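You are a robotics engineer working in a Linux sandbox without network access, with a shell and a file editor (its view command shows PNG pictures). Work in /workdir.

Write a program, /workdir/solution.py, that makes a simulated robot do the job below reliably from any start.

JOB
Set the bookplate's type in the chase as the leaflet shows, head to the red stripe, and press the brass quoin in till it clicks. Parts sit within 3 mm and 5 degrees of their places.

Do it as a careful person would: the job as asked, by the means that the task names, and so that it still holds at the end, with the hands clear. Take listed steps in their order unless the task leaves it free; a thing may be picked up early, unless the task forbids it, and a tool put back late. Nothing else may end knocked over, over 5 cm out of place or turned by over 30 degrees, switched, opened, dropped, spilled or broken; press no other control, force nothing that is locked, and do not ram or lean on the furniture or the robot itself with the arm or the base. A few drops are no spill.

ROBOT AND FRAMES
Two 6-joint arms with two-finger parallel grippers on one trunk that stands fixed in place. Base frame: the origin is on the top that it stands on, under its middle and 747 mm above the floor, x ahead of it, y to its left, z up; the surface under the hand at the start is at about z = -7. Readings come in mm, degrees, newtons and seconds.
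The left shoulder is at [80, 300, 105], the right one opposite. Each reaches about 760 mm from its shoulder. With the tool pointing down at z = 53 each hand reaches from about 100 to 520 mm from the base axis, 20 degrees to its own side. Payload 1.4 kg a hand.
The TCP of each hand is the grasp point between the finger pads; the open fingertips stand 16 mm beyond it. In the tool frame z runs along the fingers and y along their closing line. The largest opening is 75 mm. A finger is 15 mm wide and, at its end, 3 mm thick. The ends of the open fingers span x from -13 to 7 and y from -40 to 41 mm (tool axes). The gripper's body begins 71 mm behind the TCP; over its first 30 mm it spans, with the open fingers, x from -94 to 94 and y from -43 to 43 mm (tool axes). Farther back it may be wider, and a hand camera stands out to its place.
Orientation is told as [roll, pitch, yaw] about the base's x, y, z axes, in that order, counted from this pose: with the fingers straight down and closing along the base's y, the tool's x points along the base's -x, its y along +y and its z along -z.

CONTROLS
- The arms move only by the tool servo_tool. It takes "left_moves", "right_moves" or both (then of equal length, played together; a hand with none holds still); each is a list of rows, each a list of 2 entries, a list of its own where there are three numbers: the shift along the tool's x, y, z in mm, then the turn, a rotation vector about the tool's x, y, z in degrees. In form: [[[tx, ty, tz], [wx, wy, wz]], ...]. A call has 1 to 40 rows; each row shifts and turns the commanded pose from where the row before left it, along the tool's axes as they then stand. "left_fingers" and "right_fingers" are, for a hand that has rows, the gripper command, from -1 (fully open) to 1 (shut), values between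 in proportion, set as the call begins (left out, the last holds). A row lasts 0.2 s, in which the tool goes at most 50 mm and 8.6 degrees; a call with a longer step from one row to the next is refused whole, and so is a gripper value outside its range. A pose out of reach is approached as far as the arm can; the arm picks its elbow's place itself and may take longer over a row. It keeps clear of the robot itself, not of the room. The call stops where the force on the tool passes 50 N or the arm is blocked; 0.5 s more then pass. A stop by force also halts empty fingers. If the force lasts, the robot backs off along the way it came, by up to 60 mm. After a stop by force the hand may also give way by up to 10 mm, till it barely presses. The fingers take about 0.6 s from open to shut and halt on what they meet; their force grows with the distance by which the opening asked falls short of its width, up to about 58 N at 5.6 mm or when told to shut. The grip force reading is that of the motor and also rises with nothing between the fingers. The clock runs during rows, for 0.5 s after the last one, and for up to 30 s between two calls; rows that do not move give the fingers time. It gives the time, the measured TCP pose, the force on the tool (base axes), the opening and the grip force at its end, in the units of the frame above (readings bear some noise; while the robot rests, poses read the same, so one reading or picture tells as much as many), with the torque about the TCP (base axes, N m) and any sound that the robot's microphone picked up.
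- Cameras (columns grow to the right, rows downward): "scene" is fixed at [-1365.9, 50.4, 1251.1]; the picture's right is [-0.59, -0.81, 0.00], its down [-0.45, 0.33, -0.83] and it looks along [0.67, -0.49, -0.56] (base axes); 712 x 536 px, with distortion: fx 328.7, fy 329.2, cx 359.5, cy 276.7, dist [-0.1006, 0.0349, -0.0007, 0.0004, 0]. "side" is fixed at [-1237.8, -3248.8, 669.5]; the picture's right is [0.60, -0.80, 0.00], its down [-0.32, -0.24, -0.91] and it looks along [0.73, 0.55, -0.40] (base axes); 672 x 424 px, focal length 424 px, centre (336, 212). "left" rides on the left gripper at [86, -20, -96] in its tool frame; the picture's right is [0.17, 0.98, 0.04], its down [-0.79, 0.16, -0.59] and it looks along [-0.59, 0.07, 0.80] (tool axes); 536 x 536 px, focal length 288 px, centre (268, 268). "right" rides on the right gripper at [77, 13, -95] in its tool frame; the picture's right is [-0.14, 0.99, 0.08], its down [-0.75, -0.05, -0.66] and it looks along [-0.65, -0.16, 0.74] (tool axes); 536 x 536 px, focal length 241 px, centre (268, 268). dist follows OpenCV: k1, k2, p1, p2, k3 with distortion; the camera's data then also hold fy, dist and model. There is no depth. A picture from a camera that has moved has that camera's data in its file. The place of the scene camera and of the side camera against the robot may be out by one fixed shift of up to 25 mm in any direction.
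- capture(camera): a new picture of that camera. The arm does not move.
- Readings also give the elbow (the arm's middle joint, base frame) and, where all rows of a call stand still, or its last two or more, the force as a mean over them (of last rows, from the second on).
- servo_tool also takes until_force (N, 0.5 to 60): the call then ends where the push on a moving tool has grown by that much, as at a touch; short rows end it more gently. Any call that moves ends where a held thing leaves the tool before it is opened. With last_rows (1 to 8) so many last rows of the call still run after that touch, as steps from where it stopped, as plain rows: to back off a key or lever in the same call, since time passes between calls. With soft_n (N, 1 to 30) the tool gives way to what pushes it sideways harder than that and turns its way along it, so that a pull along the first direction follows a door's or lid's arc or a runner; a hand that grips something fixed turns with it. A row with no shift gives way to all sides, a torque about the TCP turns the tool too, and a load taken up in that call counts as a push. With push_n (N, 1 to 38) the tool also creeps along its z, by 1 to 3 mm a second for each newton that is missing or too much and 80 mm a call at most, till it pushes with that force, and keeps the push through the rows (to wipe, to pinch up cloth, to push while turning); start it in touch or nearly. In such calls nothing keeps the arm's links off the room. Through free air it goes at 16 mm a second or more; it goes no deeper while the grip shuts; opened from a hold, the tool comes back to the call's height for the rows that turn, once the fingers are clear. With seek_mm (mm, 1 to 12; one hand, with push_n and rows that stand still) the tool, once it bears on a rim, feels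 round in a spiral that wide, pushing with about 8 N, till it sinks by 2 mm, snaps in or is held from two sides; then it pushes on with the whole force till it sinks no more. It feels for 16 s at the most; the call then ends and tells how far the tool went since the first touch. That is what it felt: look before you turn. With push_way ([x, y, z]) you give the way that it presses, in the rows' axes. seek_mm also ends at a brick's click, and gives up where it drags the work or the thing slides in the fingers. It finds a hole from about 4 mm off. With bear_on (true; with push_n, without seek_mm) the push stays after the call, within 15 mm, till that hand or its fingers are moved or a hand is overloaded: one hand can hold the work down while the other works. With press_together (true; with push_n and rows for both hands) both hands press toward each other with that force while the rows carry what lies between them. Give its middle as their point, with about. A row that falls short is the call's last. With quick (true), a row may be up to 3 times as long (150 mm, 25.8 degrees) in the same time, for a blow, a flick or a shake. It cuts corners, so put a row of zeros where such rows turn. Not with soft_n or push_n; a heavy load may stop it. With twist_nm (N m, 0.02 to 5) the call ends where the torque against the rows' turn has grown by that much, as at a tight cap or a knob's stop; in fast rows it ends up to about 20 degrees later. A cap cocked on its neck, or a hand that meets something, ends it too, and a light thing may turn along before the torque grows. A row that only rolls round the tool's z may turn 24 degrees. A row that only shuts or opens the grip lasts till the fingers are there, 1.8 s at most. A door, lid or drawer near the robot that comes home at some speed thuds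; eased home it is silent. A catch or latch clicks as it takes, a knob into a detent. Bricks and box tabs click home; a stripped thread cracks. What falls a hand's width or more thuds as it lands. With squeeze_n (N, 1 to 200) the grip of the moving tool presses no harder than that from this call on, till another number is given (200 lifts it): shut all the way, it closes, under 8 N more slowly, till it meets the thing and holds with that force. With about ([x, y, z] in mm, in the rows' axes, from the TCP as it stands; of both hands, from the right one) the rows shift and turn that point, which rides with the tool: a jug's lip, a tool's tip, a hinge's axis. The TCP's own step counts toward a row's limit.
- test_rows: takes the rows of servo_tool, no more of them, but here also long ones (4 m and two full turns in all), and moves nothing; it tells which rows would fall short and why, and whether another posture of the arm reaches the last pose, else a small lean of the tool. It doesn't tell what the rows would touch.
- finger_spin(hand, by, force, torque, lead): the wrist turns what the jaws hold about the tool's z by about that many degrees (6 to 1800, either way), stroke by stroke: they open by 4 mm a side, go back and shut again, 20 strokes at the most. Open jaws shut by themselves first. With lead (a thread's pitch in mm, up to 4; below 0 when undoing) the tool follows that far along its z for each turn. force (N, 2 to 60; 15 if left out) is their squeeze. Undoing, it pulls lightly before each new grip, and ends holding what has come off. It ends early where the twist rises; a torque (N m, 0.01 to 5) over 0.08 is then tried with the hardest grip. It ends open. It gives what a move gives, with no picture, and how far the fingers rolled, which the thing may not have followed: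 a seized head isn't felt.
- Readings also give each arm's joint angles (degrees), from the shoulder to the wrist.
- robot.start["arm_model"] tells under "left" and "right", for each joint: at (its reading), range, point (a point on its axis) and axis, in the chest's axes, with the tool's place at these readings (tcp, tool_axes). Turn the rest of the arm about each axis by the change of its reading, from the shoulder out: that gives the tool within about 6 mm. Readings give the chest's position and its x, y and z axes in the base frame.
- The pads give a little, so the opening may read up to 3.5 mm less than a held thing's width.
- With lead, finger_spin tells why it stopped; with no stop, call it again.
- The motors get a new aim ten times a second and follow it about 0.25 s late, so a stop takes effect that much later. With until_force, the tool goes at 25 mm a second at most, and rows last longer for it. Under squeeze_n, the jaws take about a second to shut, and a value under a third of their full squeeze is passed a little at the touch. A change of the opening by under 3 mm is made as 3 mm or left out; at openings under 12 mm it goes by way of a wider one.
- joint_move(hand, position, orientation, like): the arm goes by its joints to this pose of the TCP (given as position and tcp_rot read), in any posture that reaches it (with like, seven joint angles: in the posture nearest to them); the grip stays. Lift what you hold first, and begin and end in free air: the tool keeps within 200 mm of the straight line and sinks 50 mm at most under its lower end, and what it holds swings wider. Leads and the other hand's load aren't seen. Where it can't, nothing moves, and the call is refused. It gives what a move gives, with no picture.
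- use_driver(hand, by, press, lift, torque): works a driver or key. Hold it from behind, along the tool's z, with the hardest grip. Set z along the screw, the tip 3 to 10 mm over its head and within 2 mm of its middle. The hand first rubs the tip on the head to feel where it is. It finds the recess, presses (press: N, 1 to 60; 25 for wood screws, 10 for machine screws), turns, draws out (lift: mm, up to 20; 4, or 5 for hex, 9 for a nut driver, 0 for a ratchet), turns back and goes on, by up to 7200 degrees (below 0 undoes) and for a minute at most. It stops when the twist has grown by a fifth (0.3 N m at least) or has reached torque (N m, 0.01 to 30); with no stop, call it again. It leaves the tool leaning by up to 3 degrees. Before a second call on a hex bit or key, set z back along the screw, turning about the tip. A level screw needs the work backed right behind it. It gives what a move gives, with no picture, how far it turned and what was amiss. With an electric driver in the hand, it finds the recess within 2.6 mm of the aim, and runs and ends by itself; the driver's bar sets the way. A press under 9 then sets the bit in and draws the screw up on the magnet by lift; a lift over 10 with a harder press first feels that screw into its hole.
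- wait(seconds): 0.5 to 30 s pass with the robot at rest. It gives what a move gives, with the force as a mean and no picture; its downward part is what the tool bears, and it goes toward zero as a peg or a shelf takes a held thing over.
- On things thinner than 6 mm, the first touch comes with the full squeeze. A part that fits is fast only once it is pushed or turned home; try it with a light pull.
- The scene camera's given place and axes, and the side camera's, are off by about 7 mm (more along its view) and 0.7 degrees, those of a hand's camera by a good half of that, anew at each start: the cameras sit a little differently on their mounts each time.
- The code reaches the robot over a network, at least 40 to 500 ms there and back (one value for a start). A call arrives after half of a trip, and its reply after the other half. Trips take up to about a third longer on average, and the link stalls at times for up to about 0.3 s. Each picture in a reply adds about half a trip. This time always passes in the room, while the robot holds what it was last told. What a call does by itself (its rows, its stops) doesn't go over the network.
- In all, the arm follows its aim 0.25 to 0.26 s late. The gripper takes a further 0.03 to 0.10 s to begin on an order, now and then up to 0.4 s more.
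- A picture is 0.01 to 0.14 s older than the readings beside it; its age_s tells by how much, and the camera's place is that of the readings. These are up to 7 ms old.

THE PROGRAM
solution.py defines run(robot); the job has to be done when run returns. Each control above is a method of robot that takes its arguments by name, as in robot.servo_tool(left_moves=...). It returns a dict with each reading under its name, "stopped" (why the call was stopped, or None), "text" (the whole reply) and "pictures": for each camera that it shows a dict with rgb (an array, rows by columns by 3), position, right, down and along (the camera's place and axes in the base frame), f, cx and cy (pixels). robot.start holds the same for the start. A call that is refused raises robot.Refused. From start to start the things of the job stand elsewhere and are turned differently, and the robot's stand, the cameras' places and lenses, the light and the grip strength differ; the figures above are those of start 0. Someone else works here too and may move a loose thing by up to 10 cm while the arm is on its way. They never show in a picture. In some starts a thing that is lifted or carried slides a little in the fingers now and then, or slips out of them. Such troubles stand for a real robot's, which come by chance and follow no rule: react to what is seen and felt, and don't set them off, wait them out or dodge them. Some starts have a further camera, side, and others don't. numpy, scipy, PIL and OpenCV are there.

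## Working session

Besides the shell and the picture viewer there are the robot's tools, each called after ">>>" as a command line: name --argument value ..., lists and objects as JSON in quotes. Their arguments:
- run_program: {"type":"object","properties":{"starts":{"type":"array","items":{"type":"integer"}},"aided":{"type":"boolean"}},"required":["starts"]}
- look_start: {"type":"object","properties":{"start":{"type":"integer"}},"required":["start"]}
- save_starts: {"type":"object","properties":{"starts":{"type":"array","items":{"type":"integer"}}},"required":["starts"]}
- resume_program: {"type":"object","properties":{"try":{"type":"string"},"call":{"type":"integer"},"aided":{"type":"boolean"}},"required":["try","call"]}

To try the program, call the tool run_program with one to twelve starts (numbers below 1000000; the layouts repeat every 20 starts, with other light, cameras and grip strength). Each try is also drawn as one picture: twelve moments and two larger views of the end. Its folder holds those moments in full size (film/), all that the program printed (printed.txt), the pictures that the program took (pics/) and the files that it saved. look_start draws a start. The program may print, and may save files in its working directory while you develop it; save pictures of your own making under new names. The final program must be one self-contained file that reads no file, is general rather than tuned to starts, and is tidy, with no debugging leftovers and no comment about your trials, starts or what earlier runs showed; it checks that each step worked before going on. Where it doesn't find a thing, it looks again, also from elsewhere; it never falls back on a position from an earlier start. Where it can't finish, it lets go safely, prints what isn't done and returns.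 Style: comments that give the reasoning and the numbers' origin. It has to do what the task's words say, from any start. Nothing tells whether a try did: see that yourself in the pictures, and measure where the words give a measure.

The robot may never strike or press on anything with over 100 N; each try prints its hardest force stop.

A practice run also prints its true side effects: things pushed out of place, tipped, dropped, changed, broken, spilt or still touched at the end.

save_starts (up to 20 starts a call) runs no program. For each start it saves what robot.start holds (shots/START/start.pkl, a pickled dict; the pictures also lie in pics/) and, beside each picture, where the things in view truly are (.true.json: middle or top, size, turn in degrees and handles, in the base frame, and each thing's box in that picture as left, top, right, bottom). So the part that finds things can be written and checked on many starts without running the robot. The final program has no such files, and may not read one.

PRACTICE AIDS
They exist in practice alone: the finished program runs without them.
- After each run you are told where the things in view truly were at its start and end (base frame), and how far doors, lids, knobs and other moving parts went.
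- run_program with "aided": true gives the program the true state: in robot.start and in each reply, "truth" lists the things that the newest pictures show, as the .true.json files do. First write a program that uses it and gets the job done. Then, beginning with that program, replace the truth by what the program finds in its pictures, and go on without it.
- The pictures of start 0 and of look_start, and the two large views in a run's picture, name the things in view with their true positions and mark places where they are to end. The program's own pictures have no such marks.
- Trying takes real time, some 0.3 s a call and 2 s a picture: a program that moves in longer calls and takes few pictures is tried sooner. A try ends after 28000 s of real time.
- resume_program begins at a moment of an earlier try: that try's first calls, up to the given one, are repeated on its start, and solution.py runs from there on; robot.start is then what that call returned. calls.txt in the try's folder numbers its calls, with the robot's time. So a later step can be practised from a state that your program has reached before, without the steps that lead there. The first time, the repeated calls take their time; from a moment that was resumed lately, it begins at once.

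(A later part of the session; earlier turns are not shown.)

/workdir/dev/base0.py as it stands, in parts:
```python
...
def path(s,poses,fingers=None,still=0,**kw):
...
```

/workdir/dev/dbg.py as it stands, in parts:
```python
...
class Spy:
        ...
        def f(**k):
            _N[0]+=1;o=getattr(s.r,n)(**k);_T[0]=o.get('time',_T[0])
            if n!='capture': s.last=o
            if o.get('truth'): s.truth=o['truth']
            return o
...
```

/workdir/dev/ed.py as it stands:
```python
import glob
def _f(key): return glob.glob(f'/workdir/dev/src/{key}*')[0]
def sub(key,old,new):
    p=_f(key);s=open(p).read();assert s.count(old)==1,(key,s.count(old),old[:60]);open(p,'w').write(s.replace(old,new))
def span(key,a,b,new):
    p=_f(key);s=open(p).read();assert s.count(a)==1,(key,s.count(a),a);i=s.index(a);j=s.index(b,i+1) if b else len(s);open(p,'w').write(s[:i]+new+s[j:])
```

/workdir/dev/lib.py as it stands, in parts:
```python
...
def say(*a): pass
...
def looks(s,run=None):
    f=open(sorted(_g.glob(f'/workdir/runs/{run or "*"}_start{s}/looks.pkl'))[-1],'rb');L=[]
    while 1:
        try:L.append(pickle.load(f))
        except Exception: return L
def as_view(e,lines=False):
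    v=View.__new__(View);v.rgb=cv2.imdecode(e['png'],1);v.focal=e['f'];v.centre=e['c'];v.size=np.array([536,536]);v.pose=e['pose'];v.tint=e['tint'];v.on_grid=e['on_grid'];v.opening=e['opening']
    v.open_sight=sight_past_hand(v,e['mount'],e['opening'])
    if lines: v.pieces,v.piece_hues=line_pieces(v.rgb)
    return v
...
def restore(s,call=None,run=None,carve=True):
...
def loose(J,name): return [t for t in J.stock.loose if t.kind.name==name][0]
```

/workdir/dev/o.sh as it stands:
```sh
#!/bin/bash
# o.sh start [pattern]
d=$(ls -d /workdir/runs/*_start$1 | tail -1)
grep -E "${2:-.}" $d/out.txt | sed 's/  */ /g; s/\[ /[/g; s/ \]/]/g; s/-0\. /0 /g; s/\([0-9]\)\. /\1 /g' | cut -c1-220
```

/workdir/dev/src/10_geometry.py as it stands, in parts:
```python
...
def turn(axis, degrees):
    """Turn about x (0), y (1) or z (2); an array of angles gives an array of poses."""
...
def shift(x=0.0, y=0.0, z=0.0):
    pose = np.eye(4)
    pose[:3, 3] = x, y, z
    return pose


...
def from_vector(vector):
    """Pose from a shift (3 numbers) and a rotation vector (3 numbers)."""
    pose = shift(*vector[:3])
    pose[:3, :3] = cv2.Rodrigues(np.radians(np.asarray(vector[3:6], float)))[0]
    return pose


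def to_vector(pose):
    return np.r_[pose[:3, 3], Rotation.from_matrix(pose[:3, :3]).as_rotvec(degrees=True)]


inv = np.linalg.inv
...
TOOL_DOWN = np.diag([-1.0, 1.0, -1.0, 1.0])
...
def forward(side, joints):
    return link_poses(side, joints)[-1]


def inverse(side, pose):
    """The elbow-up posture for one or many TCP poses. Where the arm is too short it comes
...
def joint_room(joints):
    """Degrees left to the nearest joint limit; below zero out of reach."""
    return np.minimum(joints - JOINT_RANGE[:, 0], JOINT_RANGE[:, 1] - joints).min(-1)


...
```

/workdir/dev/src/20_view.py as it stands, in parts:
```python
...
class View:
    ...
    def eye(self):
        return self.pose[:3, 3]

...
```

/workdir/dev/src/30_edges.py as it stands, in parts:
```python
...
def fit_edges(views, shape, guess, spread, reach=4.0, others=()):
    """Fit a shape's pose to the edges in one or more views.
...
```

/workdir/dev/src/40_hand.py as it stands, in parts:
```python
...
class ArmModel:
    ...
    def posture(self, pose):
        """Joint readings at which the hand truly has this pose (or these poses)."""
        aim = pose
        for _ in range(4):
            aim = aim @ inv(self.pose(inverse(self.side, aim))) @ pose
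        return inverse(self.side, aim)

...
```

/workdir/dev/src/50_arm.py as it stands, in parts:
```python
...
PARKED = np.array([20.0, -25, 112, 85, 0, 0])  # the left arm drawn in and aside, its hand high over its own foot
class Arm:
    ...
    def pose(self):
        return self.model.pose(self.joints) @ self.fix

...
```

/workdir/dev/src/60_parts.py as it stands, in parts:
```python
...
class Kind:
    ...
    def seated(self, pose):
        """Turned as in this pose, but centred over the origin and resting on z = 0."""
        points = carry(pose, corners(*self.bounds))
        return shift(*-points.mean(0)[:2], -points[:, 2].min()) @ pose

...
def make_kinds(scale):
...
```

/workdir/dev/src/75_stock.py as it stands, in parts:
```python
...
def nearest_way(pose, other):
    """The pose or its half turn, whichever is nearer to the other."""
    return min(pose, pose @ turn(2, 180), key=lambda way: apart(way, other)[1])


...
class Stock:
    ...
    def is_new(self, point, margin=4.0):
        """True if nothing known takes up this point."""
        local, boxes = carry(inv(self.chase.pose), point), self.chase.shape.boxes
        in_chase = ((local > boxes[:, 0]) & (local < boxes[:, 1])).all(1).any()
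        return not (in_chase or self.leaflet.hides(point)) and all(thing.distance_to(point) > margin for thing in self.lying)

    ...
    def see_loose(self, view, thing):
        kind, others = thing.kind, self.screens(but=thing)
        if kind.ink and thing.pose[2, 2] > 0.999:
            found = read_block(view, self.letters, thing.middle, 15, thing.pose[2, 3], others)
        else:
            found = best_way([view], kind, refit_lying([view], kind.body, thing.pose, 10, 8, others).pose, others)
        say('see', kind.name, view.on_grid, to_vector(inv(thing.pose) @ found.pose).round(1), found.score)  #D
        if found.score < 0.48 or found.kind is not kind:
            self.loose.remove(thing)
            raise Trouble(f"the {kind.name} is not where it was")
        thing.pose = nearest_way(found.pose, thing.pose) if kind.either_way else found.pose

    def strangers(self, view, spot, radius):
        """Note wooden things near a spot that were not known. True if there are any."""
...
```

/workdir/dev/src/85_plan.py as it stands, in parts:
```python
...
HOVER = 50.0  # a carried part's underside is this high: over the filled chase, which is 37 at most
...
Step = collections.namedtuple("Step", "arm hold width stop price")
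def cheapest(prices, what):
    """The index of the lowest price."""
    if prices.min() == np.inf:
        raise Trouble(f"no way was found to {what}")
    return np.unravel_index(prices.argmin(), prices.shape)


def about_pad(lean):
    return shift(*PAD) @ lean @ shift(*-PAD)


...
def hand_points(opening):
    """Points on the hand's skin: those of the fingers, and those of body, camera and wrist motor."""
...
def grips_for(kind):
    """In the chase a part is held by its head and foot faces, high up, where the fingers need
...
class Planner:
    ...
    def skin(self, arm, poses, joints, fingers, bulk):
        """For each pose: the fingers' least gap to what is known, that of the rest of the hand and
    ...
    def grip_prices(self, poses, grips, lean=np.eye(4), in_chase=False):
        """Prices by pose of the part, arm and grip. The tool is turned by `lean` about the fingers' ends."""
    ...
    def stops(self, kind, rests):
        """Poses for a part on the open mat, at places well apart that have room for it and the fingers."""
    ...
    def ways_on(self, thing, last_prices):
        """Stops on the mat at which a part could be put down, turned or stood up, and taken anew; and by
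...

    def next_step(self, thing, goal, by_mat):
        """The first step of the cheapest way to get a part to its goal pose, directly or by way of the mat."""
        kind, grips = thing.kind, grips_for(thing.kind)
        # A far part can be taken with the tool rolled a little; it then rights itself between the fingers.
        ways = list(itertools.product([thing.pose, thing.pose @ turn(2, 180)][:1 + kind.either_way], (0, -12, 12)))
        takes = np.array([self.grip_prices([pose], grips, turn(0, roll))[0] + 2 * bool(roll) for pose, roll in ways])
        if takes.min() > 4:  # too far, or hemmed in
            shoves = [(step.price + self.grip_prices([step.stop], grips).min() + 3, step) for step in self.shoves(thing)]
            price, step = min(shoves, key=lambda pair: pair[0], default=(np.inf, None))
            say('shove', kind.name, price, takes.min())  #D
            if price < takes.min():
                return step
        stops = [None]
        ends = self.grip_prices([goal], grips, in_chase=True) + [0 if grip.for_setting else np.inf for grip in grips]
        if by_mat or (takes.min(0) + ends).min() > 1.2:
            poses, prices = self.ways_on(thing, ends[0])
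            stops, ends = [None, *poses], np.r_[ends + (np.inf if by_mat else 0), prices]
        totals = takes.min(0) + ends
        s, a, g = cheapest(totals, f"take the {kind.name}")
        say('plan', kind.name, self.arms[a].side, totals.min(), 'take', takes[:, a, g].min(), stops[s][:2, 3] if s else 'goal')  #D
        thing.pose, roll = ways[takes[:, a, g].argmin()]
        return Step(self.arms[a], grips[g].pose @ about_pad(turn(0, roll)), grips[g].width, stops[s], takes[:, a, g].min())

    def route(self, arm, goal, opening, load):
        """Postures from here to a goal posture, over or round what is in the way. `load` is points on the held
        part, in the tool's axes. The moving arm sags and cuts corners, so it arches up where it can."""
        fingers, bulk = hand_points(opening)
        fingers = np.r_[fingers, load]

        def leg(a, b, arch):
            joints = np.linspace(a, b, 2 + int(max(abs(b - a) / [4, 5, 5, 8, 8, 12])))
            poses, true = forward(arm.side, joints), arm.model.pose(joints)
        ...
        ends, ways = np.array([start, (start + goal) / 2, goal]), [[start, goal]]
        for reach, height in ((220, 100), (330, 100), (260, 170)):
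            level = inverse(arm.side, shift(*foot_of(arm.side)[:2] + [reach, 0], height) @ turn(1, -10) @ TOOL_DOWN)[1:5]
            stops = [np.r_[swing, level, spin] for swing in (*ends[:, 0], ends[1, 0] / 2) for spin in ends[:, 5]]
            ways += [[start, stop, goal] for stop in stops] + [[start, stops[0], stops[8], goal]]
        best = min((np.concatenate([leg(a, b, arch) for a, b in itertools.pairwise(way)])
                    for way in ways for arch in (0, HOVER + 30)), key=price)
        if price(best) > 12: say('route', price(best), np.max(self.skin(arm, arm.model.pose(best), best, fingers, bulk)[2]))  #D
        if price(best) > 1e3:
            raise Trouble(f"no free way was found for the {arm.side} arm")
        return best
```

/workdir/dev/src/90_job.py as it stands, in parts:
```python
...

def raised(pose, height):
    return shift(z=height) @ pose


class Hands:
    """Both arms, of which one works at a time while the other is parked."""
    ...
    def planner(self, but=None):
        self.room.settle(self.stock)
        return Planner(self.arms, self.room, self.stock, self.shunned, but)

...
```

```bash
cd /workdir && cat dev/f.py dev/v.py dev/w.py dev/t16.py && sed -n 40,160p dev/src/10_geometry.py && bash dev/o.sh 117 | awk '$1>=318 && $1<=420'
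```

```text
from lib import *
a=sys.argv;s=a[1].split(':');L=looks(*s);ims=[];lab=[]
for c in a[4:]:
    n=int(c.rstrip('o'));e=min(L,key=lambda e:abs(e['n']-n));im=draw(as_view(e),items_of(e) if 'o' in c else [],1);ims.append(cv2.resize(im,None,fx=float(a[3]),fy=float(a[3]),interpolation=cv2.INTER_AREA));lab.append(f"{e['n']} {e['side']}")
sheet(ims,int(a[2]),labels=lab)
# v.py start[:run] cols radius zoom calls...   (call with suffix o: overlay)
from lib import *
import os
if os.path.exists('/workdir/pics/m.png'): os.remove('/workdir/pics/m.png')
L=looks(*sys.argv[1].split(':'));cols,r,z=map(int,sys.argv[2:5]);IM=[];N=[]
for a in sys.argv[5:]:
    e=min(L,key=lambda e:abs(e['n']-int(a.rstrip('o'))));v=as_view(e);c=v.project(carry(v.pose@inv(e['mount']),[0,0,25]))
    IM.append(draw(v,items_of(e) if 'o' in a else [],z,(c,r)));N.append(e['n'])
sheet(IM,cols,labels=N)
# w.py start[:run] name cols radius zoom calls...  : crops round a named thing
from lib import *
import os
if os.path.exists('/workdir/pics/m.png'): os.remove('/workdir/pics/m.png')
cols,r,z=map(int,sys.argv[1:4]);IM=[];N=[]
for a in sys.argv[4:]:
    if '/' in a: s,name=a.split('/');L=looks(*s.split(':'));continue
    n,_,m=a.rstrip('o').partition('@');e=min(L,key=lambda e:abs(e['n']-int(n)));v=as_view(e);f=min(L,key=lambda e:abs(e['n']-int(m or n)))
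    P=[p for k,p in f['items']+([f['held']] if f['held'] else []) if k==name];tool=v.pose@inv(e['mount'])
    c=v.project(min((carry(p,[0,0,10]) for p in P),key=lambda p:norm(p-tool[:3,3])) if P else carry(tool,[0,0,40]))
    IM.append(draw(v,items_of(f) if 'o' in a else [],z,(c,r)));N.append(e['n'])
sheet(IM,cols,labels=N)
from lib import *
import lib
lib.say=print
ims=[];S=sys.argv[2:]
for s in S:
    t=time.time();J=restore(s,int(sys.argv[1]));R=J.room;R.settle(J.stock);print(s,round(time.time()-t,1),len(R.cameras));V=[as_view(e) for e in J.L[:18]];im,f=mosaic(V,0,3.2,(-150,850,-720,780))
    for lev,col in ((3,(0,255,255)),(8,(0,128,255)),(15,(0,0,255))):
        for i,j in np.argwhere(R.doubt[:,:,lev]>.2): cv2.circle(im,f(R.spots[i,j]),int(R.doubt[i,j,lev]>.5),col,-1)
    for p in R.spots[R.open_mat&~ndimage.binary_erosion(R.open_mat)]: cv2.circle(im,f(p),0,(0,255,0),-1)
    cv2.polylines(im,[np.array([f(p) for p in carry(R.leaflet.frame,Leaflet.BOARD)])],True,(255,0,0),1);ims.append(im)
sheet(ims,3,labels=S)
def flat(x, y, z, yaw):
    return shift(x, y, z) @ turn(2, yaw)


def from_vector(vector):
    """Pose from a shift (3 numbers) and a rotation vector (3 numbers)."""
    pose = shift(*vector[:3])
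    pose[:3, :3] = cv2.Rodrigues(np.radians(np.asarray(vector[3:6], float)))[0]
    return pose


def to_vector(pose):
    return np.r_[pose[:3, 3], Rotation.from_matrix(pose[:3, :3]).as_rotvec(degrees=True)]


inv = np.linalg.inv


def norm(vectors):
    return np.linalg.norm(vectors, axis=-1)


def carry(pose, points):
    """Points given in the pose's own axes, expressed in its parent's."""
    return np.asarray(points, float) @ pose[:3, :3].T + pose[:3, 3]


def yaw_of(pose):
    return np.degrees(np.arctan2(pose[1, 0], pose[0, 0]))


def wrap(value, period=360.0):
    return (value + period / 2) % period - period / 2


def apart(a, b):
    """Distance and angle between two poses."""
    step = to_vector(inv(a) @ b)
    return norm(step[:3]), norm(step[3:])


def between(a, b, mm, degrees):
    """Poses along the straight way from a to b (without a), in steps no longer than given."""
    step = to_vector(inv(a) @ b)
    count = int(max(1, np.ceil(norm(step[:3]) / mm), np.ceil(norm(step[3:]) / degrees)))
    return [a @ from_vector(step * (i + 1) / count) for i in range(count)]


# ======================================================================================
# Kinematics. The lengths are those of robot.start["arm_model"] with the upper arm
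# upright, the forearm level and the tool down. Both arms use the same signs here.
# ======================================================================================

SIDE = {"left": 1, "right": -1}
TOOL_DOWN = np.diag([-1.0, 1.0, -1.0, 1.0])
SHOULDER_OUT, UPPER_ARM, FOREARM, WRIST_LINK = 20.0, 264.0, (245.0, 0.0, 60.0), 74.0
WRIST_TO_TCP = (-44.0, 0.0, -166.3)
# The ranges of arm_model, less a degree; the first joint never needs to face backward.
JOINT_RANGE = np.array([[-135, 135], [-87, 117], [15, 174], [-87, 87], [-87, 87], [-117, 117]], float)


def foot_of(side):
    return np.array([60.0, 300.0 * SIDE[side], 105.0])


def link_poses(side, joints):
    """Frames at shoulder, elbow, both wrist joints and TCP, for one or many postures."""
    q = np.moveaxis(np.asarray(joints, float), -1, 0)
    shoulder = shift(*foot_of(side)) @ turn(2, q[0]) @ shift(SHOULDER_OUT) @ turn(1, q[1])
    elbow = shoulder @ shift(z=UPPER_ARM) @ turn(1, q[2] - 90)
    pitch = elbow @ shift(*FOREARM) @ turn(1, q[3] - 90)
    wrist = pitch @ shift(z=-WRIST_LINK) @ turn(0, q[4])
    return shoulder, elbow, pitch, wrist, wrist @ turn(2, q[5]) @ shift(*WRIST_TO_TCP) @ TOOL_DOWN


def forward(side, joints):
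    return link_poses(side, joints)[-1]


def inverse(side, pose):
    """The elbow-up posture for one or many TCP poses. Where the arm is too short it comes
    out stretched straight, which is beyond the elbow's range."""
    hand = pose @ TOOL_DOWN
    wrist = (hand @ inv(shift(*WRIST_TO_TCP)))[..., :3, 3] - foot_of(side)
    swing = np.arctan2(wrist[..., 1], wrist[..., 0])
    rest = turn(2, -np.degrees(swing)) @ hand
    lean = np.arctan2(rest[..., 0, 2], rest[..., 2, 2])
    tilt = np.arcsin(np.clip(-rest[..., 1, 2], -1, 1))
    spin = np.arctan2(rest[..., 1, 0], rest[..., 1, 1])
    out = norm(wrist[..., :2]) - SHOULDER_OUT + WRIST_LINK * np.sin(lean)
    up = wrist[..., 2] + WRIST_LINK * np.cos(lean)
    fore = norm(FOREARM)
    span = np.clip(np.hypot(out, up), 20, UPPER_ARM + fore - 0.01)
    shoulder = np.arctan2(out, up) - np.arccos((UPPER_ARM**2 + span**2 - fore**2) / (2 * UPPER_ARM * span))
    elbow = np.arccos((span**2 - UPPER_ARM**2 - fore**2) / (2 * UPPER_ARM * fore)) + np.arctan2(FOREARM[2], FOREARM[0])
    return np.degrees(np.stack([swing, shoulder, elbow, lean - shoulder - elbow + np.pi, tilt, spin], -1))


def joint_room(joints):
    """Degrees left to the nearest joint limit; below zero out of reach."""
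    return np.minimum(joints - JOINT_RANGE[:, 0], JOINT_RANGE[:, 1] - joints).min(-1)


def gravity_torque(side, joints):
    """Weight's torque (N m) on joints 2 to 5. The masses are rough: the calibration
    fits a factor to each torque."""
    frames = link_poses(side, joints)
    at = [frame[..., :3, 3] for frame in frames[:4]]
    hand = at[3] - 70 * frames[3][..., :3, 2]
    lumps = [(1.3, (at[0] + at[1]) / 2), (1.0, (at[1] + at[2]) / 2), (0.9, at[3]), (0.8, hand)]
    torques = []
    for joint in range(4):
        axis = frames[joint][..., :3, 1 if joint < 3 else 0]
        lever = sum(mass * (centre - at[joint]) for mass, centre in lumps[joint:])
        torques.append((lever[..., 0] * axis[..., 1] - lever[..., 1] * axis[..., 0]) * 0.00981)
    return np.stack(torques, -1)


323 613 took L 0.74 [0.4 0.7 -0.4 0 0 0.2] 0.0 -1.04
326 618 at [5.5 -7.7 41.7 0.2 0 0.1] lag [-0.9 0.5 0.]
328 621 at [3.6 -9.6 30.6 0.2 0 0.3] lag [-0.9 0 -1.]
332 627 at [0.1 -8.2 -0.3 -0.2 -1.2 0.] lag [-2.2 0.1 -2.]
336 633 forme S -0.3 -7.3 -0 (0.6) I -0.6 -7.5 -1 (0.6) R -0.7 -9.3 1 (0.7) B -0.9 -8.8 -0 (0.7) I -0.9 -8.6 1 (0.6) L -0.6 -8.0 -0 (0.8)
336 633 plan bar right 3.3 take 2.54 goal
340 647 plan bar right 3.27 take 2.5 goal
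342 654 see bar True [-0.2 -0.1 0 0 0 0.] 0.71
347 661 took bar 0.8 [0 0.5 0.1 0 -0.5 -0.1] -12.0 0.38
350 668 slip [5.7 -0.1 -0.9 -0.1 -6.9 -0.1] 0.19 0.48 7.06 18.5
350 668 at [11.6 -17.4 37.2 0 -7.6 -0.4] lag [-1.5 -0.5 1.5]
352 670 at [2.9 -12.9 27.8 -0.1 -0.8 -0.3] lag [-1.5 -0.5 2.3]
354 672 at [1.4 -14.3 29.2 -0.1 -1.1 -0.1] lag [-1.3 -0.6 0.9]
361 683 chase False [0.2 0.3 0.2 0 0 -0.] 0.76
361 683 at [3.3 -3.8 21.3 9.8 -4.2 0.3] lag [-1.4 0.2 1.2]
365 688 chase False [-0.6 -0.5 0.3 0 0.1 -0.] 0.82
365 688 at [-2.8 -2.3 9.3 10 -0.2 -0.1] lag [0.4 -0.3 0.6]
369 695 chase False [1.1 -0.6 -2.8 0 -0.3 -0.1] 0.81
369 695 at [-3.1 -4.9 8.6 1.1 1.1 -0.2] lag [0.7 -1.4 -8.8]
369 695 Trouble the bar did not go down ['advance', 'set_in']
370 698 put 0.8 (np.int64(0), np.int64(136))
384 729 gone []
384 729 forme star -1.6 1.2 0 (0.3) X -0.9 1.4 0 (0.3) E -0.4 -0.3 -0 (0.3) star 0.1 1.5 0 (0.3) reglet -1.7 1.4 -1 (0.4) S -0.1 -3.5 0 (0.4) I -1.1 -2.3 1 (0.3) R -0.7 -1.3 1 (0.3) B 0.3 -1.9 2 (0.3) I 0.3 -0.2 -1 (0.3)
384 729 stock 1.06 quoin:0.81~ bar:0.77 missing ['E'] lumps 4
417 799 gone []
417 799 forme star -3.3 1.7 1 (0.5) X -2.6 1.7 -0 (0.4)
417 799 stock 1.06 quoin:0.81~ bar:0.77 star:0.34 reglet:0.44 S:0.36 I:0.31 R:0.34 B:0.30 I:0.30 L:0.32 E:0.52 missing [] lumps 4
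417 799 shove E inf inf
417 799 Trouble no way was found to take the E ['advance', 'bring_on', 'next_step', 'cheapest']
418 818 gone []
418 818 stock 1.06 quoin:0.81~ bar:0.77 E:0.52 star:0.34 reglet:0.44 S:0.36 I:0.31 R:0.34 B:0.30 I:0.30 L:0.32 missing [] lumps 3
418 818 shove E inf inf
418 818 Trouble no way was found to take the E ['advance', 'bring_on', 'next_step', 'cheapest']
```

```bash
cd /workdir/dev && python3 f.py 117 3 0.85 347o 350o 354o 361o 365o 369o && python3 - <<'EOF'
from lib import *
for e in looks(117):
    if e['n']>330: print(e['n'],e['side'][0],int(e['on_grid']),end='; ')
EOF
```

```text
332 r 1; 336 r 1; 338 r 1; 340 r 1; 342 r 1; 344 r 1; 347 r 1; 350 r 1; 352 r 1; 354 r 1; 361 r 0; 365 r 0; 369 r 0; 372 r 1; 379 r 1; 382 l 1; 384 l 1; 421 l 1; 
```

View /workdir/pics/m.png

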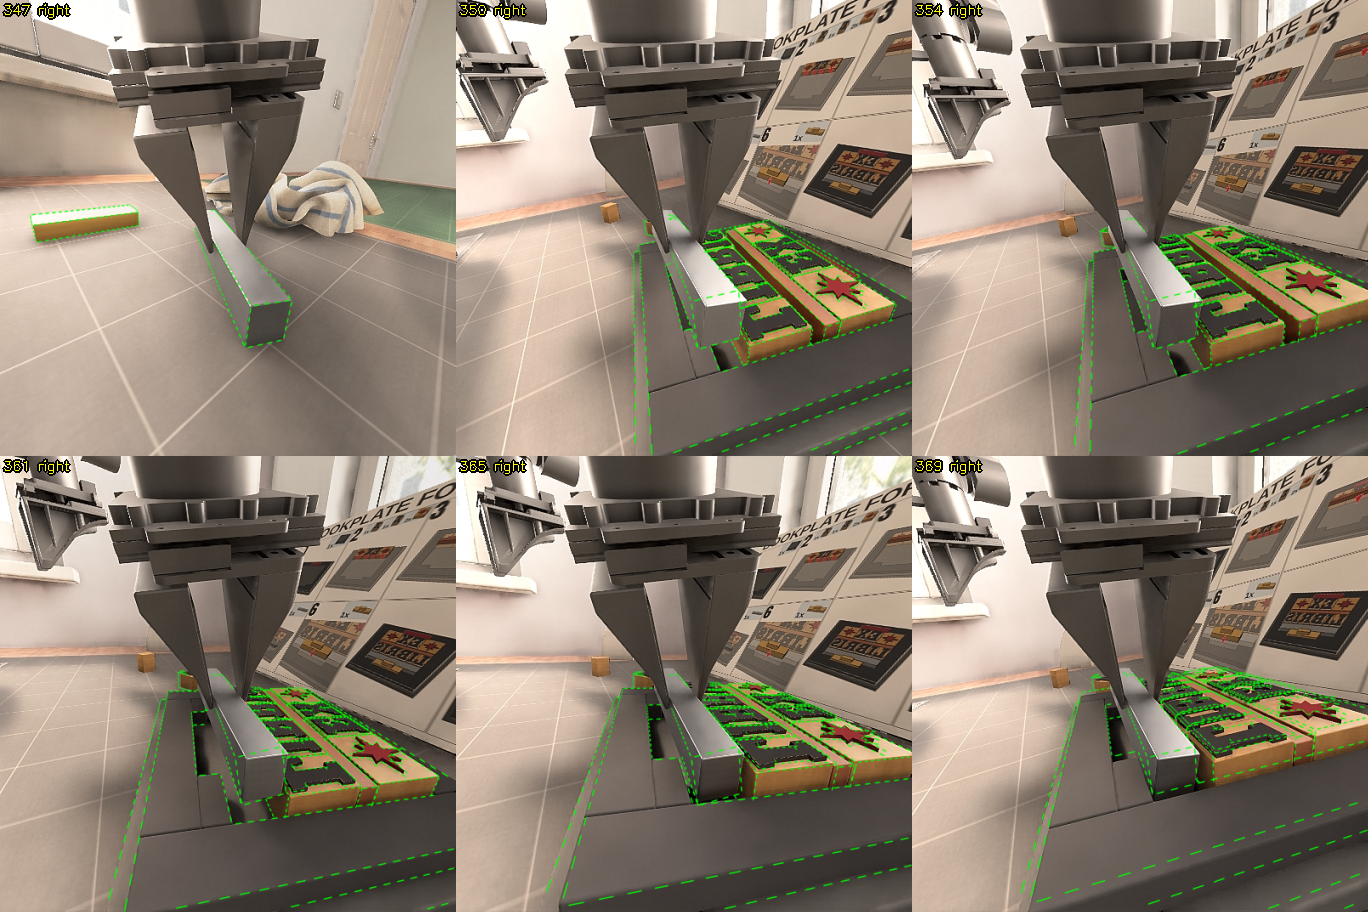

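```bash
cd /workdir/dev && python3 v.py 117 3 110 2 344o 347o 350 350o 369 369o && python3 - <<'EOF'
from lib import *
L=looks(117);K=make_kinds(L[-1]['scale']);sh=K['bar'].shape;print(K['bar'].size)
for e in L:
    if 346<e['n']<375:
        v=as_view(e);tool=v.pose@inv(e['mount']);p=e['held'][1] if e['held'] else [p for n,p in e['items'] if n=='bar'][0]
        best=max((fit_edges([v],sh,p@from_vector([x,0,z,r,t,0]),[3,1,3,6,4,2,0],4) for x in (-6,0,6) for z in (-3,0) for r in(-10,0,10) for t in (-4,0,4,7)),key=lambda f:f.score)
        print(e['n'],e['opening'],'believed',to_vector(inv(tool@TOOL_DOWN)@nearest_way(p,tool@TOOL_DOWN)),'fit',to_vector(inv(tool@TOOL_DOWN)@nearest_way(best.pose,tool@TOOL_DOWN)),round(best.score,2))
EOF
```

```text
[133.73  18.12  21.3 ]
347 18.5 believed [ -6.67   3.61 -31.21  11.75  23.43   2.55] fit [ -6.03   3.39 -32.35  11.02  23.03   2.71] 0.84
350 18.5 believed [-12.22   0.02 -30.12   0.1   30.43   0.01] fit [ -6.49   3.28 -31.71  10.62  23.3    2.39] 0.94
352 18.5 believed [-12.22   0.02 -30.12   0.1   30.43   0.01] fit [ -6.61   3.26 -31.48  10.51  23.36   2.26] 0.92
354 18.5 believed [-12.22   0.02 -30.12   0.1   30.43   0.01] fit [ -6.6    3.26 -31.5   10.44  23.37   2.25] 0.94
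361 18.5 believed [-12.22   0.02 -30.12   0.1   30.43   0.01] fit [ -6.87   3.13 -31.71  10.25  24.82   1.34] 0.93
365 18.4 believed [-12.22   0.02 -30.12   0.1   30.43   0.01] fit [ -7.26   2.99 -31.58   9.99  25.15   1.01] 0.89
369 18.4 believed [-12.22   0.02 -30.12   0.1   30.43   0.01] fit [ -6.78   2.95 -31.61   9.22  25.13   1.3 ] 0.87
372 18.4 believed [-12.22   0.02 -30.12   0.1   30.43   0.01] fit [ -7.     2.87 -31.79   9.69  25.08   0.86] 0.91
```

```bash
cd /workdir/dev && python3 - <<'EOF'
from lib import *
J=restore(117,340);K=J.stock;t=loose(J,'bar');P=J.planner(t);G=grips_for(t.kind);sl=K.slots[-2]
goal=K.chase.pose@shift(*sl.place);e=P.grip_prices([goal],G,in_chase=True)[0];print(e[:,:14])
for p in (t.pose,t.pose@turn(2,180)): print(P.grip_prices([p],G)[0][:,:14])
S=P.stops(t.kind,[t.kind.seated(np.eye(4))]);print(len(S),np.unique(S[:,:2,3].round(),axis=0).tolist());T=P.grip_prices(S,G);print(T.min(0)[:,:14])
for g in G[:14]:
    print(J.arms[1].model.posture(t.pose@g.pose),J.arms[1].model.posture(goal@g.pose))
EOF
python3 t16.py 340 117 104 108
```

```text
[[0.66 0.33 0.15 0.23  inf  inf  inf  inf  inf  inf  inf  inf 0.82 0.91]
 [ inf  inf  inf  inf  inf  inf  inf 0.77 0.42 0.3   inf  inf  inf  inf]]
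[[ inf  inf  inf  inf  inf  inf  inf  inf  inf  inf  inf  inf  inf  inf]
 [ inf  inf  inf  inf  inf  inf  inf  inf 3.48 3.38 4.43 4.4  5.4   inf]]
[[ inf  inf  inf  inf  inf  inf  inf  inf  inf  inf  inf  inf  inf  inf]
 [ inf 3.48 3.38 4.43 4.4  5.4   inf  inf  inf  inf  inf  inf  inf  inf]]
130 [[70.0, -120.0], [90.0, 100.0], [150.0, -180.0], [150.0, -90.0], [170.0, -10.0], [170.0, 80.0], [220.0, -140.0], [220.0, 150.0], [290.0, -190.0], [290.0, 190.0], [420.0, -360.0], [420.0, -180.0], [420.0, 260.0], [420.0, 340.0], [490.0, -270.0], [500.0, -350.0], [500.0, 370.0]]
[[0.24 0.12 0.05 0.04 0.07 0.14 0.28 0.24 0.12 0.05 0.04 0.07 0.14 0.28]
 [0.24 0.12 0.06 0.05 0.07 0.15 0.28 0.24 0.12 0.06 0.05 0.07 0.15 0.28]]
[-10.33   4.74 122.01  75.46   6.79 159.73] [  48.84   50.68   50.66   99.23  -10.45 -160.65]
[ -8.36  -3.11 128.68  68.78   5.08 157.06] [  47.31   40.78   66.93   85.38   -7.45 -158.05]
[ -5.88 -10.98 135.41  62.25   2.81 154.1 ] [  45.6    32.81   80.01   73.04   -3.97 -155.66]
[ -2.75 -18.83 142.14  55.93  -0.16 150.79] [  43.71   26.1    91.44   61.36    0.01 -153.54]
[  1.22 -26.75 148.41  50.55  -4.05 147.08] [  41.67   20.34  101.45   50.42    4.46 -151.75]
[  6.2  -34.39 154.55  45.69  -9.09 142.93] [  39.51   15.64  110.65   39.51    9.34 -150.4 ]
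[ 12.37 -41.47 160.5   41.37 -15.48 138.29] [  37.28   12.09  119.15   28.32   14.6  -149.59]
[ -3.55 -23.5  144.99  36.24 -10.03 -26.61] [44.68 22.09 97.2  38.72 11.26 23.33]
[ -6.46 -15.37 138.71  41.49  -6.19 -24.78] [46.49 28.5  86.69 49.67  6.93 22.77]
[ -8.77  -7.28 132.39  47.07  -3.07 -23.03] [48.12 35.89 75.06 60.88  2.93 21.84]
[-10.61   0.76 126.04  52.93  -0.5  -21.34] [49.57 44.54 61.57 72.87 -0.72 20.61]
[-12.08   8.54 119.41  59.48   1.61 -19.72] [50.83 55.55 43.32 87.41 -4.03 19.12]
[-13.25  16.24 112.87  66.08   3.37 -18.16] [ 51.87  71.96  14.47 107.28  -7.    17.47]
[-14.19  23.84 106.48  72.72   4.84 -16.64] [ 52.65  74.47  14.47 112.39  -9.69  15.72]
leaflet 0.8411385561102296 1.0503262893907523 [514.35  71.79] -88.64203283535969
117 6.1 44
leaflet 0.791725318336827 0.9107123811038783 [511.99 -69.97] -101.22583467937473
104 6.5 45
leaflet 0.8844488109216488 0.9037619278764799 [508.45  29.31] -97.19644562511738
108 4.6 29
```

View /workdir/pics/m.png

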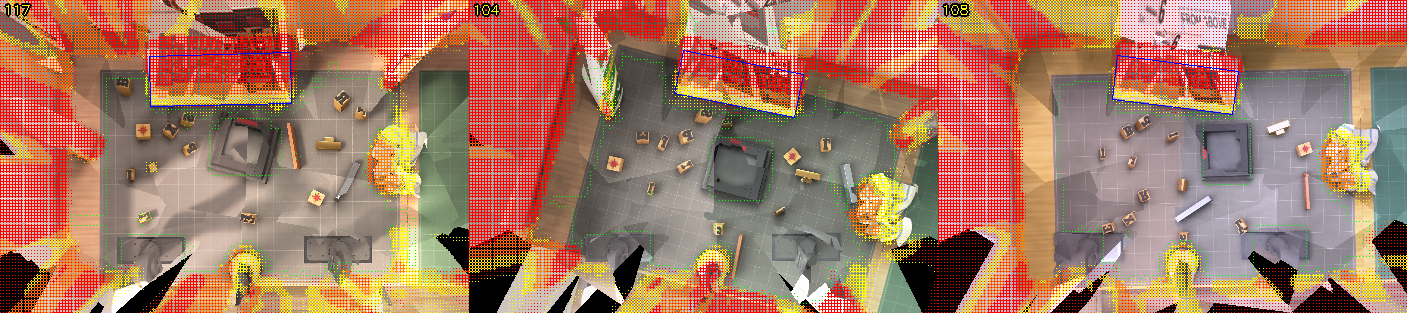

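```bash
cd /workdir/dev && cat > t18.py <<'EOF'
from lib import *
def why(J,t,top=6):
    P=J.planner(t);G=grips_for(t.kind)
    for arm in J.arms:
        rows=[]
        for roll in (0,-12,12):
            for g in G:
                T=(t.pose@g.pose@about_pad(turn(0,roll)))[None]
                if T[0,2,2]>-.3 or abs(T[0,2,1])>.3: continue
                q=arm.model.posture(T);r=joint_room(q)[0];r2=joint_room(inverse(arm.side,shift(z=HOVER)@forward(arm.side,q)))[0]
                if r<-3: continue
                f,b,d=P.skin(arm,T,q,*hand_points(g.width+16));rows.append((min(r-4,r2-4,f[0]-2,b[0]-4),roll,np.degrees(np.arccos(-T[0,2,2])),r,r2,f[0],b[0],d[0],*q[0]))
        print(arm.side,len(rows),'margin roll lean room room2 fing bulk doubt q')
        for r in sorted(rows)[::-1][:top]: print(np.round(r,0))
if __name__=='__main__':
    J=restore(108,77);print(J.arms[0].model.pose(PARKED)[:3,3],J.arms[0].model.values[:3]);t=loose(J,'E');print(t.middle);why(J,t,8)
    J=restore(107,356);t=loose(J,'quoin');print(t.pose);why(J,t,4)
    J=restore(107,362);t=loose(J,'quoin');print(t.pose);why(J,t,4)
    J=restore(104,144);t=loose(J,'reglet');print(t.middle);why(J,t,6)
EOF
python3 t18.py; bash o.sh 104 | awk '$1>=140 && $1<=200'
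```

```text
[193.59 350.12 177.48] [ 1.66 -2.35  3.46]
[126.14 232.6   11.07]
left 179 margin roll lean room room2 fing bulk doubt q
[ -1. -12.  39.  17.   5.   1.  11.   0. -17.  16. 134.  70. -10.  25.]
[ -2. -12.  32.  19.   6.   0.  23.   0. -19.   8. 137.  68.  -8.  29.]
[ -2. -12.  14.  23.  10.  -0.  23.   0. -31. -14. 145.  64.   1.  46.]
[ -2. -12.  25.  21.   8.  -0.  24.   0. -22.   0. 140.  66.  -6.  34.]
[ -2. -12.  19.  23.   9.  -0.  25.   0. -26.  -7. 143.  64.  -3.  39.]
[ -3.   0.  45.  17.   5.   6.   1.   0.  -6.  20. 135.  70. -17.  15.]
[ -8. -12.  46.  15.   3.   2.  -4.   0. -15.  23. 131.  72. -12.  20.]
[ -8. -12.  20.  22.   8.  -6.  24.   0. -28.  -8. 144.  65.  -4.  41.]
right 87 margin roll lean room room2 fing bulk doubt q
[-365.   12.   12.   14.   14. -363. -289.    0.   86.   48.   61.   60.    3.  103.]
[-365.  -12.   12.   15.   -2. -363. -292.    0.   78.   61.   37.   72.    5.  -68.]
[-366.  -12.   14.   -1.   -4. -364. -304.    0.   76.   73.   14.   86.   12.  -67.]
[-366.   12.   14.   15.   15. -364. -298.    1.   89.   45.   68.   53.   -5.  102.]
[-366.   12.   14.   12.    7. -364. -291.    0.   84.   51.   53.   67.   11.  105.]
[-366.  -12.   14.   24.    9. -364. -291.    1.   80.   54.   48.   63.   -3.  -69.]
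[-367.  -12.   20.   -2.   -7. -365. -317.    0.   74.   74.   14.   89.   19.  -66.]
[-367.   12.   20.   15.   15. -365. -299.    1.   92.   43.   73.   48.  -13.  102.]
[[  -0.14    0.     -0.99  579.02]
 [  -0.99    0.      0.14 -351.38]
 [   0.      1.      0.      8.02]
 [   0.      0.      0.      1.  ]]
left 61 margin roll lean room room2 fing bulk doubt q
[ -5.  12.  39.  -1.  -1.  -2.  13.   3. -56.  78.  14.  49.  19.  37.]
[ -5.  12.  32.  -1.  -1.  -2.  31.   3. -54.  77.  14.  55.  14.  39.]
[ -5.  12.  25.  -1.  -1.  -1.  48.   1. -53.  77.  14.  61.   9.  41.]
[ -5.  12.  19.  -1.  -1.  -1.  61.   1. -52.  77.  14.  67.   4.  42.]
right 75 margin roll lean room room2 fing bulk doubt q
[ 2.  0. 15. 30. 18.  4. 65.  1. -5. 48. 59. 57. -2. -7.]
[ 1.  0. 22. 45. 34.  3. 58.  1. -5. 40. 75. 42. -2. -7.]
[ 1.  0. 30. 59. 49.  3. 40.  1. -5. 34. 88. 28. -2. -7.]
[-0.  0. 37. 72. 62.  2. 21.  2. -5. 29. 99. 15. -3. -7.]
[[   0.13    0.      0.99  557.17]
 [   0.99    0.     -0.13 -348.33]
 [  -0.      1.     -0.      8.02]
 [   0.      0.      0.      1.  ]]
left 49 margin roll lean room room2 fing bulk doubt q
[-28.  12.  12.  -1.  -1. -26.  65.   2. -48.  78.  14.  77.  -7.  40.]
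[-29.  12.  14.  -1.  -1. -27.  57.   2. -47.  79.  14.  82. -12.  40.]
[-29.  12.  14.  -1.  -1. -27.  63.   2. -49.  77.  14.  72.  -2.  40.]
[-30. -12.  12.  -1.  -1. -28.  61.   2. -57.  78.  14.  77.  11. -43.]
right 47 margin roll lean room room2 fing bulk doubt q
[-29.  12.  14.  -1.  -4. -27.  63.   2.  -2.  73.  14.  86. -14. -10.]
[-30.  12.  12.  29.  17. -28.  46.   2.   0.  49.  60.  58.  -3.  78.]
[-30. -12.  12.  25.  19. -28.  61.   2. -10.  48.  63.  57.  -0. -92.]
[-30.  12.  19.  -1.  -1. -28.  61.   2.  -1.  72.  14.  79. -15. -11.]
[ 38.03 -78.16  10.48]
left 134 margin roll lean room room2 fing bulk doubt q
[ -5. -12.  14.  10.  -1.   2.  51.   3. -91.  40.  75.  77.   9.  81.]
[ -6. -12.  12.   9.  -2.   3.  67.   3. -88.  41.  73.  78.   3.  77.]
[ -6. -12.  14.   9.  -2.   9.  57.   3. -92.  39.  74.  78.  10.  82.]
[ -7. -12.  12.   8.  -3.   9.  73.   3. -88.  41.  72.  79.   3.  77.]
[  -7.    0.   45.   -3.   -3.    5.    6.    2.  -80.   39.   80.   80.  -41. -120.]
[ -7. -12.  14.   7.  -3.   3.  59.   2. -86.  43.  71.  80.  -4.  72.]
right 129 margin roll lean room room2 fing bulk doubt q
[  7. -12.  27.  27.  33.   9.  45.   2.  65. -12. 147.  40.  24. -78.]
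[  7. -12.  20.  27.  33.   9.  56.   2.  72. -17. 147.  41.  15. -84.]
[  7. -12.  14.  27.  27.   9.  65.   2.  79. -19. 146.  42.   5. -90.]
[   7.  -12.   14.   15.   15.    9.   57.    3.   95.  -18.  142.   47.  -13. -102.]
[  7. -12.  12.  21.  21.   9.  73.   3.  87. -19. 144.  44.  -4. -96.]
[  2.   0.  45.  13.  13.   5.   6.   2.  71.  -1. 135.  56.  42. 104.]
143 256 forme star -0.9 -7.9 0 (0.0) X -1.0 -6.2 0 (0.7) E -0.9 -8.3 0 (0.7) star -0.5 -7.4 -0 (0.7)
143 256 plan reglet right 4.93 take 4.79 goal
146 267 route 2012.05 1.11
146 267 Trouble no free way was found for the right arm ['advance', 'bring_on', 'look_round', 'go', 'travel', 'route']
147 269 gone []
147 269 stock 1.04 bar:0.80 quoin:0.77~ missing [] lumps 4
147 269 plan reglet right 4.71 take 4.57 goal
149 274 route 2013.24 1.24
149 274 Trouble no free way was found for the right arm ['advance', 'bring_on', 'look_round', 'go', 'travel', 'route']
157 298 gone []
157 298 stock 1.04 bar:0.80 quoin:0.77~ missing [] lumps 4
157 298 plan reglet right 3.97 take 3.82 goal
162 309 plan reglet right 3.96 take 3.82 goal
162 309 route 2020.12 2.56
162 309 Trouble no free way was found for the right arm ['advance', 'bring_on', 'go', 'travel', 'route']
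170 334 gone []
170 334 stock 1.04 bar:0.80 quoin:0.77~ missing [] lumps 4
170 334 plan reglet right 5.62 take 3.0 [160 -70.]
175 354 plan reglet right 5.38 take 5.24 goal
175 354 route 2019.18 2.78
175 354 Trouble no free way was found for the right arm ['advance', 'bring_on', 'go', 'travel', 'route']
183 377 gone []
183 377 stock 1.04 bar:0.80 quoin:0.77~ missing [] lumps 4
183 377 plan reglet right 5.05 take 2.49 [160 -70.]
187 386 plan reglet right 5.05 take 2.49 [160 -70.]
190 399 see reglet True [-0.7 0.1 0 0 0 0.] 0.81
196 405 took reglet 0.88 [0.5 0.6 0.1 0 -0.2 0.1] 0.0 -0.98
197 407 put 1.0 (np.int64(2), np.int64(0))
```

```bash
cd /workdir/dev && bash o.sh 107 | awk '$1>=352 && $1<=400'; python3 - <<'EOF'
from lib import *
for e in looks(107):
    if 350<e['n']<370 or e['n']==34 and e['side']=='left': print(e['n'],[np.round(l[:2]).tolist() for l in e['lumps']],[(p[:2,3].round(),p[:3,2].round(1)) for n,p in e['items'] if n=='quoin'])
EOF
python3 w.py 4 60 3 107/quoin 359 359o 361 361o 363 363o 365 365o
```

```text
354 632 chase True [-0.3 0.7 -1.3 0.7 0.1 -0.1] 0.73
354 632 forme S -0.4 -0.4 0 (0.6) I -0.5 -0.5 1 (0.6) R -0.3 -0.5 -0 (0.6) B -0.1 -0.3 0 (0.6) I -0.0 -0.3 -0 (0.6) L 0.1 -0.3 -1 (0.6) bar -0.2 -0.4 0 (0.9)
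354 632 plan quoin right 3.24 take 0.68 [160 -90.]
356 640 see quoin True [0 0 22.1 0 -179.7 0.] 0.71
356 640 shove quoin inf inf
356 640 Trouble no way was found to take the quoin ['advance', 'bring_on', 'next_step', 'cheapest']
361 655 gone []
361 655 stock 0.99 quoin:0.53~ missing [] lumps 3
361 655 plan quoin right 4.6 take 0.33 [160 -106.93]
363 664 see quoin True [0 0 -0.1 0 -0.1 0.] 0.64
369 671 took quoin 0.75 [-0.1 0.8 -0.7 0.1 -0.2 -0.2] 0.0 -0.83
370 674 put 0.22 (np.int64(0), np.int64(0))
377 689 plan quoin left 3.0 take 0.38 [160 -20.]
380 702 see quoin True [-1.8 0 -2.2 0 -0.7 0.] 0.64
386 709 took quoin 0.69 [0.1 0.8 0.3 -0.1 -0.8 0.] 0.0 -0.73
387 712 put 1.75 (np.int64(3), np.int64(0))
394 727 plan quoin right 0.2 take 0.1 goal
397 738 see quoin True [-0.5 5.7 0 0 0 0.1] 0.59
34 [[264.0, 176.0], [-3.0, -298.0], [300.0, -580.0], [591.0, -361.0]] [(array([ 579., -351.]), array([-1. ,  0.1,  0. ]))]
34 [[264.0, 176.0], [-3.0, -298.0], [300.0, -580.0], [591.0, -361.0]] [(array([ 579., -351.]), array([-1. ,  0.1,  0. ]))]
34 [[264.0, 176.0], [-3.0, -298.0], [300.0, -580.0], [591.0, -361.0]] [(array([ 579., -351.]), array([-1. ,  0.1,  0. ]))]
34 [[264.0, 176.0], [-3.0, -298.0], [300.0, -580.0], [591.0, -361.0]] [(array([ 579., -351.]), array([-1. ,  0.1,  0. ]))]
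34 [[264.0, 176.0], [-3.0, -298.0], [300.0, -580.0], [591.0, -361.0]] [(array([ 579., -351.]), array([-1. ,  0.1,  0. ]))]
34 [[264.0, 176.0], [-3.0, -298.0], [300.0, -580.0], [591.0, -361.0]] [(array([ 579., -351.]), array([-1. ,  0.1,  0. ]))]
34 [[264.0, 176.0], [-3.0, -298.0], [300.0, -580.0], [591.0, -361.0]] [(array([ 579., -351.]), array([-1. ,  0.1,  0. ]))]
34 [[264.0, 176.0], [-3.0, -298.0], [300.0, -580.0], [591.0, -361.0]] [(array([ 579., -351.]), array([-1. ,  0.1,  0. ]))]
34 [[264.0, 176.0], [-3.0, -298.0], [300.0, -580.0], [591.0, -361.0]] [(array([ 579., -351.]), array([-1. ,  0.1,  0. ]))]
354 [[264.0, 176.0], [-3.0, -298.0], [300.0, -580.0], [591.0, -361.0]] [(array([ 579., -351.]), array([-1. ,  0.1,  0. ]))]
356 [[264.0, 176.0], [-3.0, -298.0], [300.0, -580.0], [591.0, -361.0]] [(array([ 579., -351.]), array([-1. ,  0.1,  0. ]))]
359 [[264.0, 176.0], [-3.0, -298.0], [300.0, -580.0], [591.0, -361.0]] [(array([ 557., -348.]), array([ 1. , -0.1, -0. ]))]
361 [[264.0, 176.0], [-3.0, -298.0], [300.0, -580.0], [591.0, -361.0]] [(array([ 557., -348.]), array([ 1. , -0.1, -0. ]))]
363 [[264.0, 176.0], [-3.0, -298.0], [300.0, -580.0]] [(array([ 557., -348.]), array([ 1. , -0.1, -0. ]))]
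365 [[264.0, 176.0], [-3.0, -298.0], [300.0, -580.0]] [(array([ 557., -348.]), array([ 1. , -0.1, -0. ]))]
369 [[264.0, 176.0], [-3.0, -298.0], [300.0, -580.0]] [(array([ 557., -348.]), array([ 1. , -0.1, -0. ]))]
```

```bash
cd /workdir/dev && cat > /tmp/e.py <<'EOF'
import sys; sys.path.insert(0,'/workdir/dev')
from ed import *
span('85','    def next_step(self','    def route(self','''    def next_step(self, thing, goals, by_mat):
        """The first step of the cheapest way to get a part, in one grip, through its goal poses:
        directly or by way of the mat."""
        kind, grips = thing.kind, grips_for(thing.kind)
        for_setting = np.array([grip.for_setting for grip in grips])
        # At a pinch a part is taken higher up and with the tool rolled a little, but only to be put down again.
        higher = 0 if kind.name == "quoin" else 4
        ways = [(pose, lift, roll) for pose in [thing.pose, thing.pose @ turn(2, 180)][:1 + kind.either_way]
                for lift, roll in ((0, 0), (higher, 0), (higher, -12), (higher, 12))]
        takes = np.array([self.grip_prices([raised(pose, lift)], grips, turn(0, roll))[0]
                          + (np.where(for_setting, np.inf, 0.5 + abs(roll) / 12) if lift or roll else 0)
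                          for pose, lift, roll in ways])
        if takes.min() > 4:  # too far, or hemmed in
            shoves = [(step.price + self.grip_prices([step.stop], grips).min() + 3, step) for step in self.shoves(thing)]
            price, step = min(shoves, key=lambda pair: pair[0], default=(np.inf, None))
            say('shove', kind.name, price, takes.min())  #D
            if price < takes.min():
                return step
        stops = [None]
        ends = np.where(for_setting, self.grip_prices(goals, grips, in_chase=True).max(0, keepdims=True), np.inf)
        if by_mat or (takes.min(0) + ends).min() > 1.2:
            poses, prices = self.ways_on(thing, ends[0])
            stops, ends = [None, *poses], np.r_[ends + (np.inf if by_mat else 0), prices]
        totals = takes.min(0) + ends
        s, a, g = cheapest(totals, f"take the {kind.name}")
        thing.pose, lift, roll = ways[takes[:, a, g].argmin()]
        say('plan', kind.name, self.arms[a].side, totals.min(), 'take', takes[:, a, g].min(), stops[s][:2, 3] if s else 'goal', lift, roll)  #D
        hold = inv(thing.pose) @ raised(thing.pose, lift) @ grips[g].pose @ about_pad(turn(0, roll))
        return Step(self.arms[a], hold, grips[g].width, stops[s], takes[:, a, g].min())

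''')
sub('90','''def raised(pose, height):
    return shift(z=height) @ pose


''','')
sub('10','''def from_vector(vector):''','''def raised(pose, height):
    return shift(z=height) @ pose


def from_vector(vector):''')
sub('75','''        thing.pose = nearest_way(found.pose, thing.pose) if kind.either_way else found.pose
''','''        thing.pose = nearest_way(found.pose, thing.pose) if kind.either_way else found.pose
        self.lumps = [spot for spot in self.lumps if self.is_new(spot, 12)]
''')
sub('85','''        if price(best) > 1e3:
''','''        self.last = best, self.skin(arm, arm.model.pose(best), best, fingers, bulk)  #D
        if price(best) > 1e3:
''')
EOF
python3 /tmp/e.py; cat > t19.py <<'EOF'
from lib import *
import lib
lib.say=print
J=restore(108,77);t=loose(J,'E');K=J.stock;J.planner(t).next_step(t,[K.chase.pose@shift(*K.slots[2].place)],False)
J=restore(104,162);t=loose(J,'reglet');K=J.stock;P=J.planner(t);s=P.next_step(t,[K.chase.pose@shift(*K.slots[4].place)],False)
a=J.arms[1];print(a.joints,a.opening)
for g in grips_for(t.kind)[:14]:
  for pp in (t.pose,t.pose@turn(2,180)):
    T=pp@g.pose@about_pad(turn(0,-12))
    if P.price(a,T,25)<9:
        Q=J.planner()
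        try: Q.route(a,a.model.posture(raised(T,HOVER)),75,np.zeros((0,3)))
        except Trouble: print(np.c_[Q.last[0],np.array(Q.last[1]).T].round(0)[-5:])
EOF
python3 t19.py
```

```text
leaflet 0.8844488109216488 0.9037619278764799 [508.45  29.31] -97.19644562511738
plan E left 3.8073831477489954 take 2.2494364155871924 [300.  50.] 4 -12
leaflet 0.791725318336827 0.9107123811038783 [511.99 -69.97] -101.22583467937473
plan reglet right 4.333401935690979 take 2.8973345333180025 [  90. -110.] 4 -12
[ 32.97 -10.44 145.11  63.56  40.03 -65.12] 74.5
route 4029.1274860083718 2.7185426
[[  79.  -20.  129.   69.    0.  -93.   75.   82.    1.]
 [  83.  -20.  129.   67.   -3.  -95.   70.   84.    1.]
 [  87.  -20.  130.   65.   -7.  -97.   65.   87.    1.]
 [  91.  -21.  131.   63.  -10. -100.   43.   90.    2.]
 [  95.  -21.  132.   60.  -13. -102. -781. -757.    3.]]
route 2020.0107801669874 2.5697367
[[ 72. -21. 131.  67.   9. -87.  74.  78.   1.]
 [ 75. -21. 132.  65.   5. -89.  70.  81.   1.]
 [ 79. -22. 132.  63.   2. -91.  65.  84.   1.]
 [ 83. -22. 133.  60.  -1. -94.  59.  88.   2.]
 [ 87. -23. 135.  57.  -4. -96.  40.  91.   3.]]
route 4029.1274860083718 2.7185426
[[  79.  -20.  129.   69.    0.  -93.   75.   82.    1.]
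 [  83.  -20.  129.   67.   -3.  -95.   70.   84.    1.]
 [  87.  -20.  130.   65.   -7.  -97.   65.   87.    1.]
 [  91.  -21.  131.   63.  -10. -100.   43.   90.    2.]
 [  95.  -21.  132.   60.  -13. -102. -781. -757.    3.]]
route 2020.0107801669874 2.5697367
[[ 72. -21. 131.  67.   9. -87.  74.  78.   1.]
 [ 75. -21. 132.  65.   5. -89.  70.  81.   1.]
 [ 79. -22. 132.  63.   2. -91.  65.  84.   1.]
 [ 83. -22. 133.  60.  -1. -94.  59.  88.   2.]
 [ 87. -23. 135.  57.  -4. -96.  40.  91.   3.]]
```

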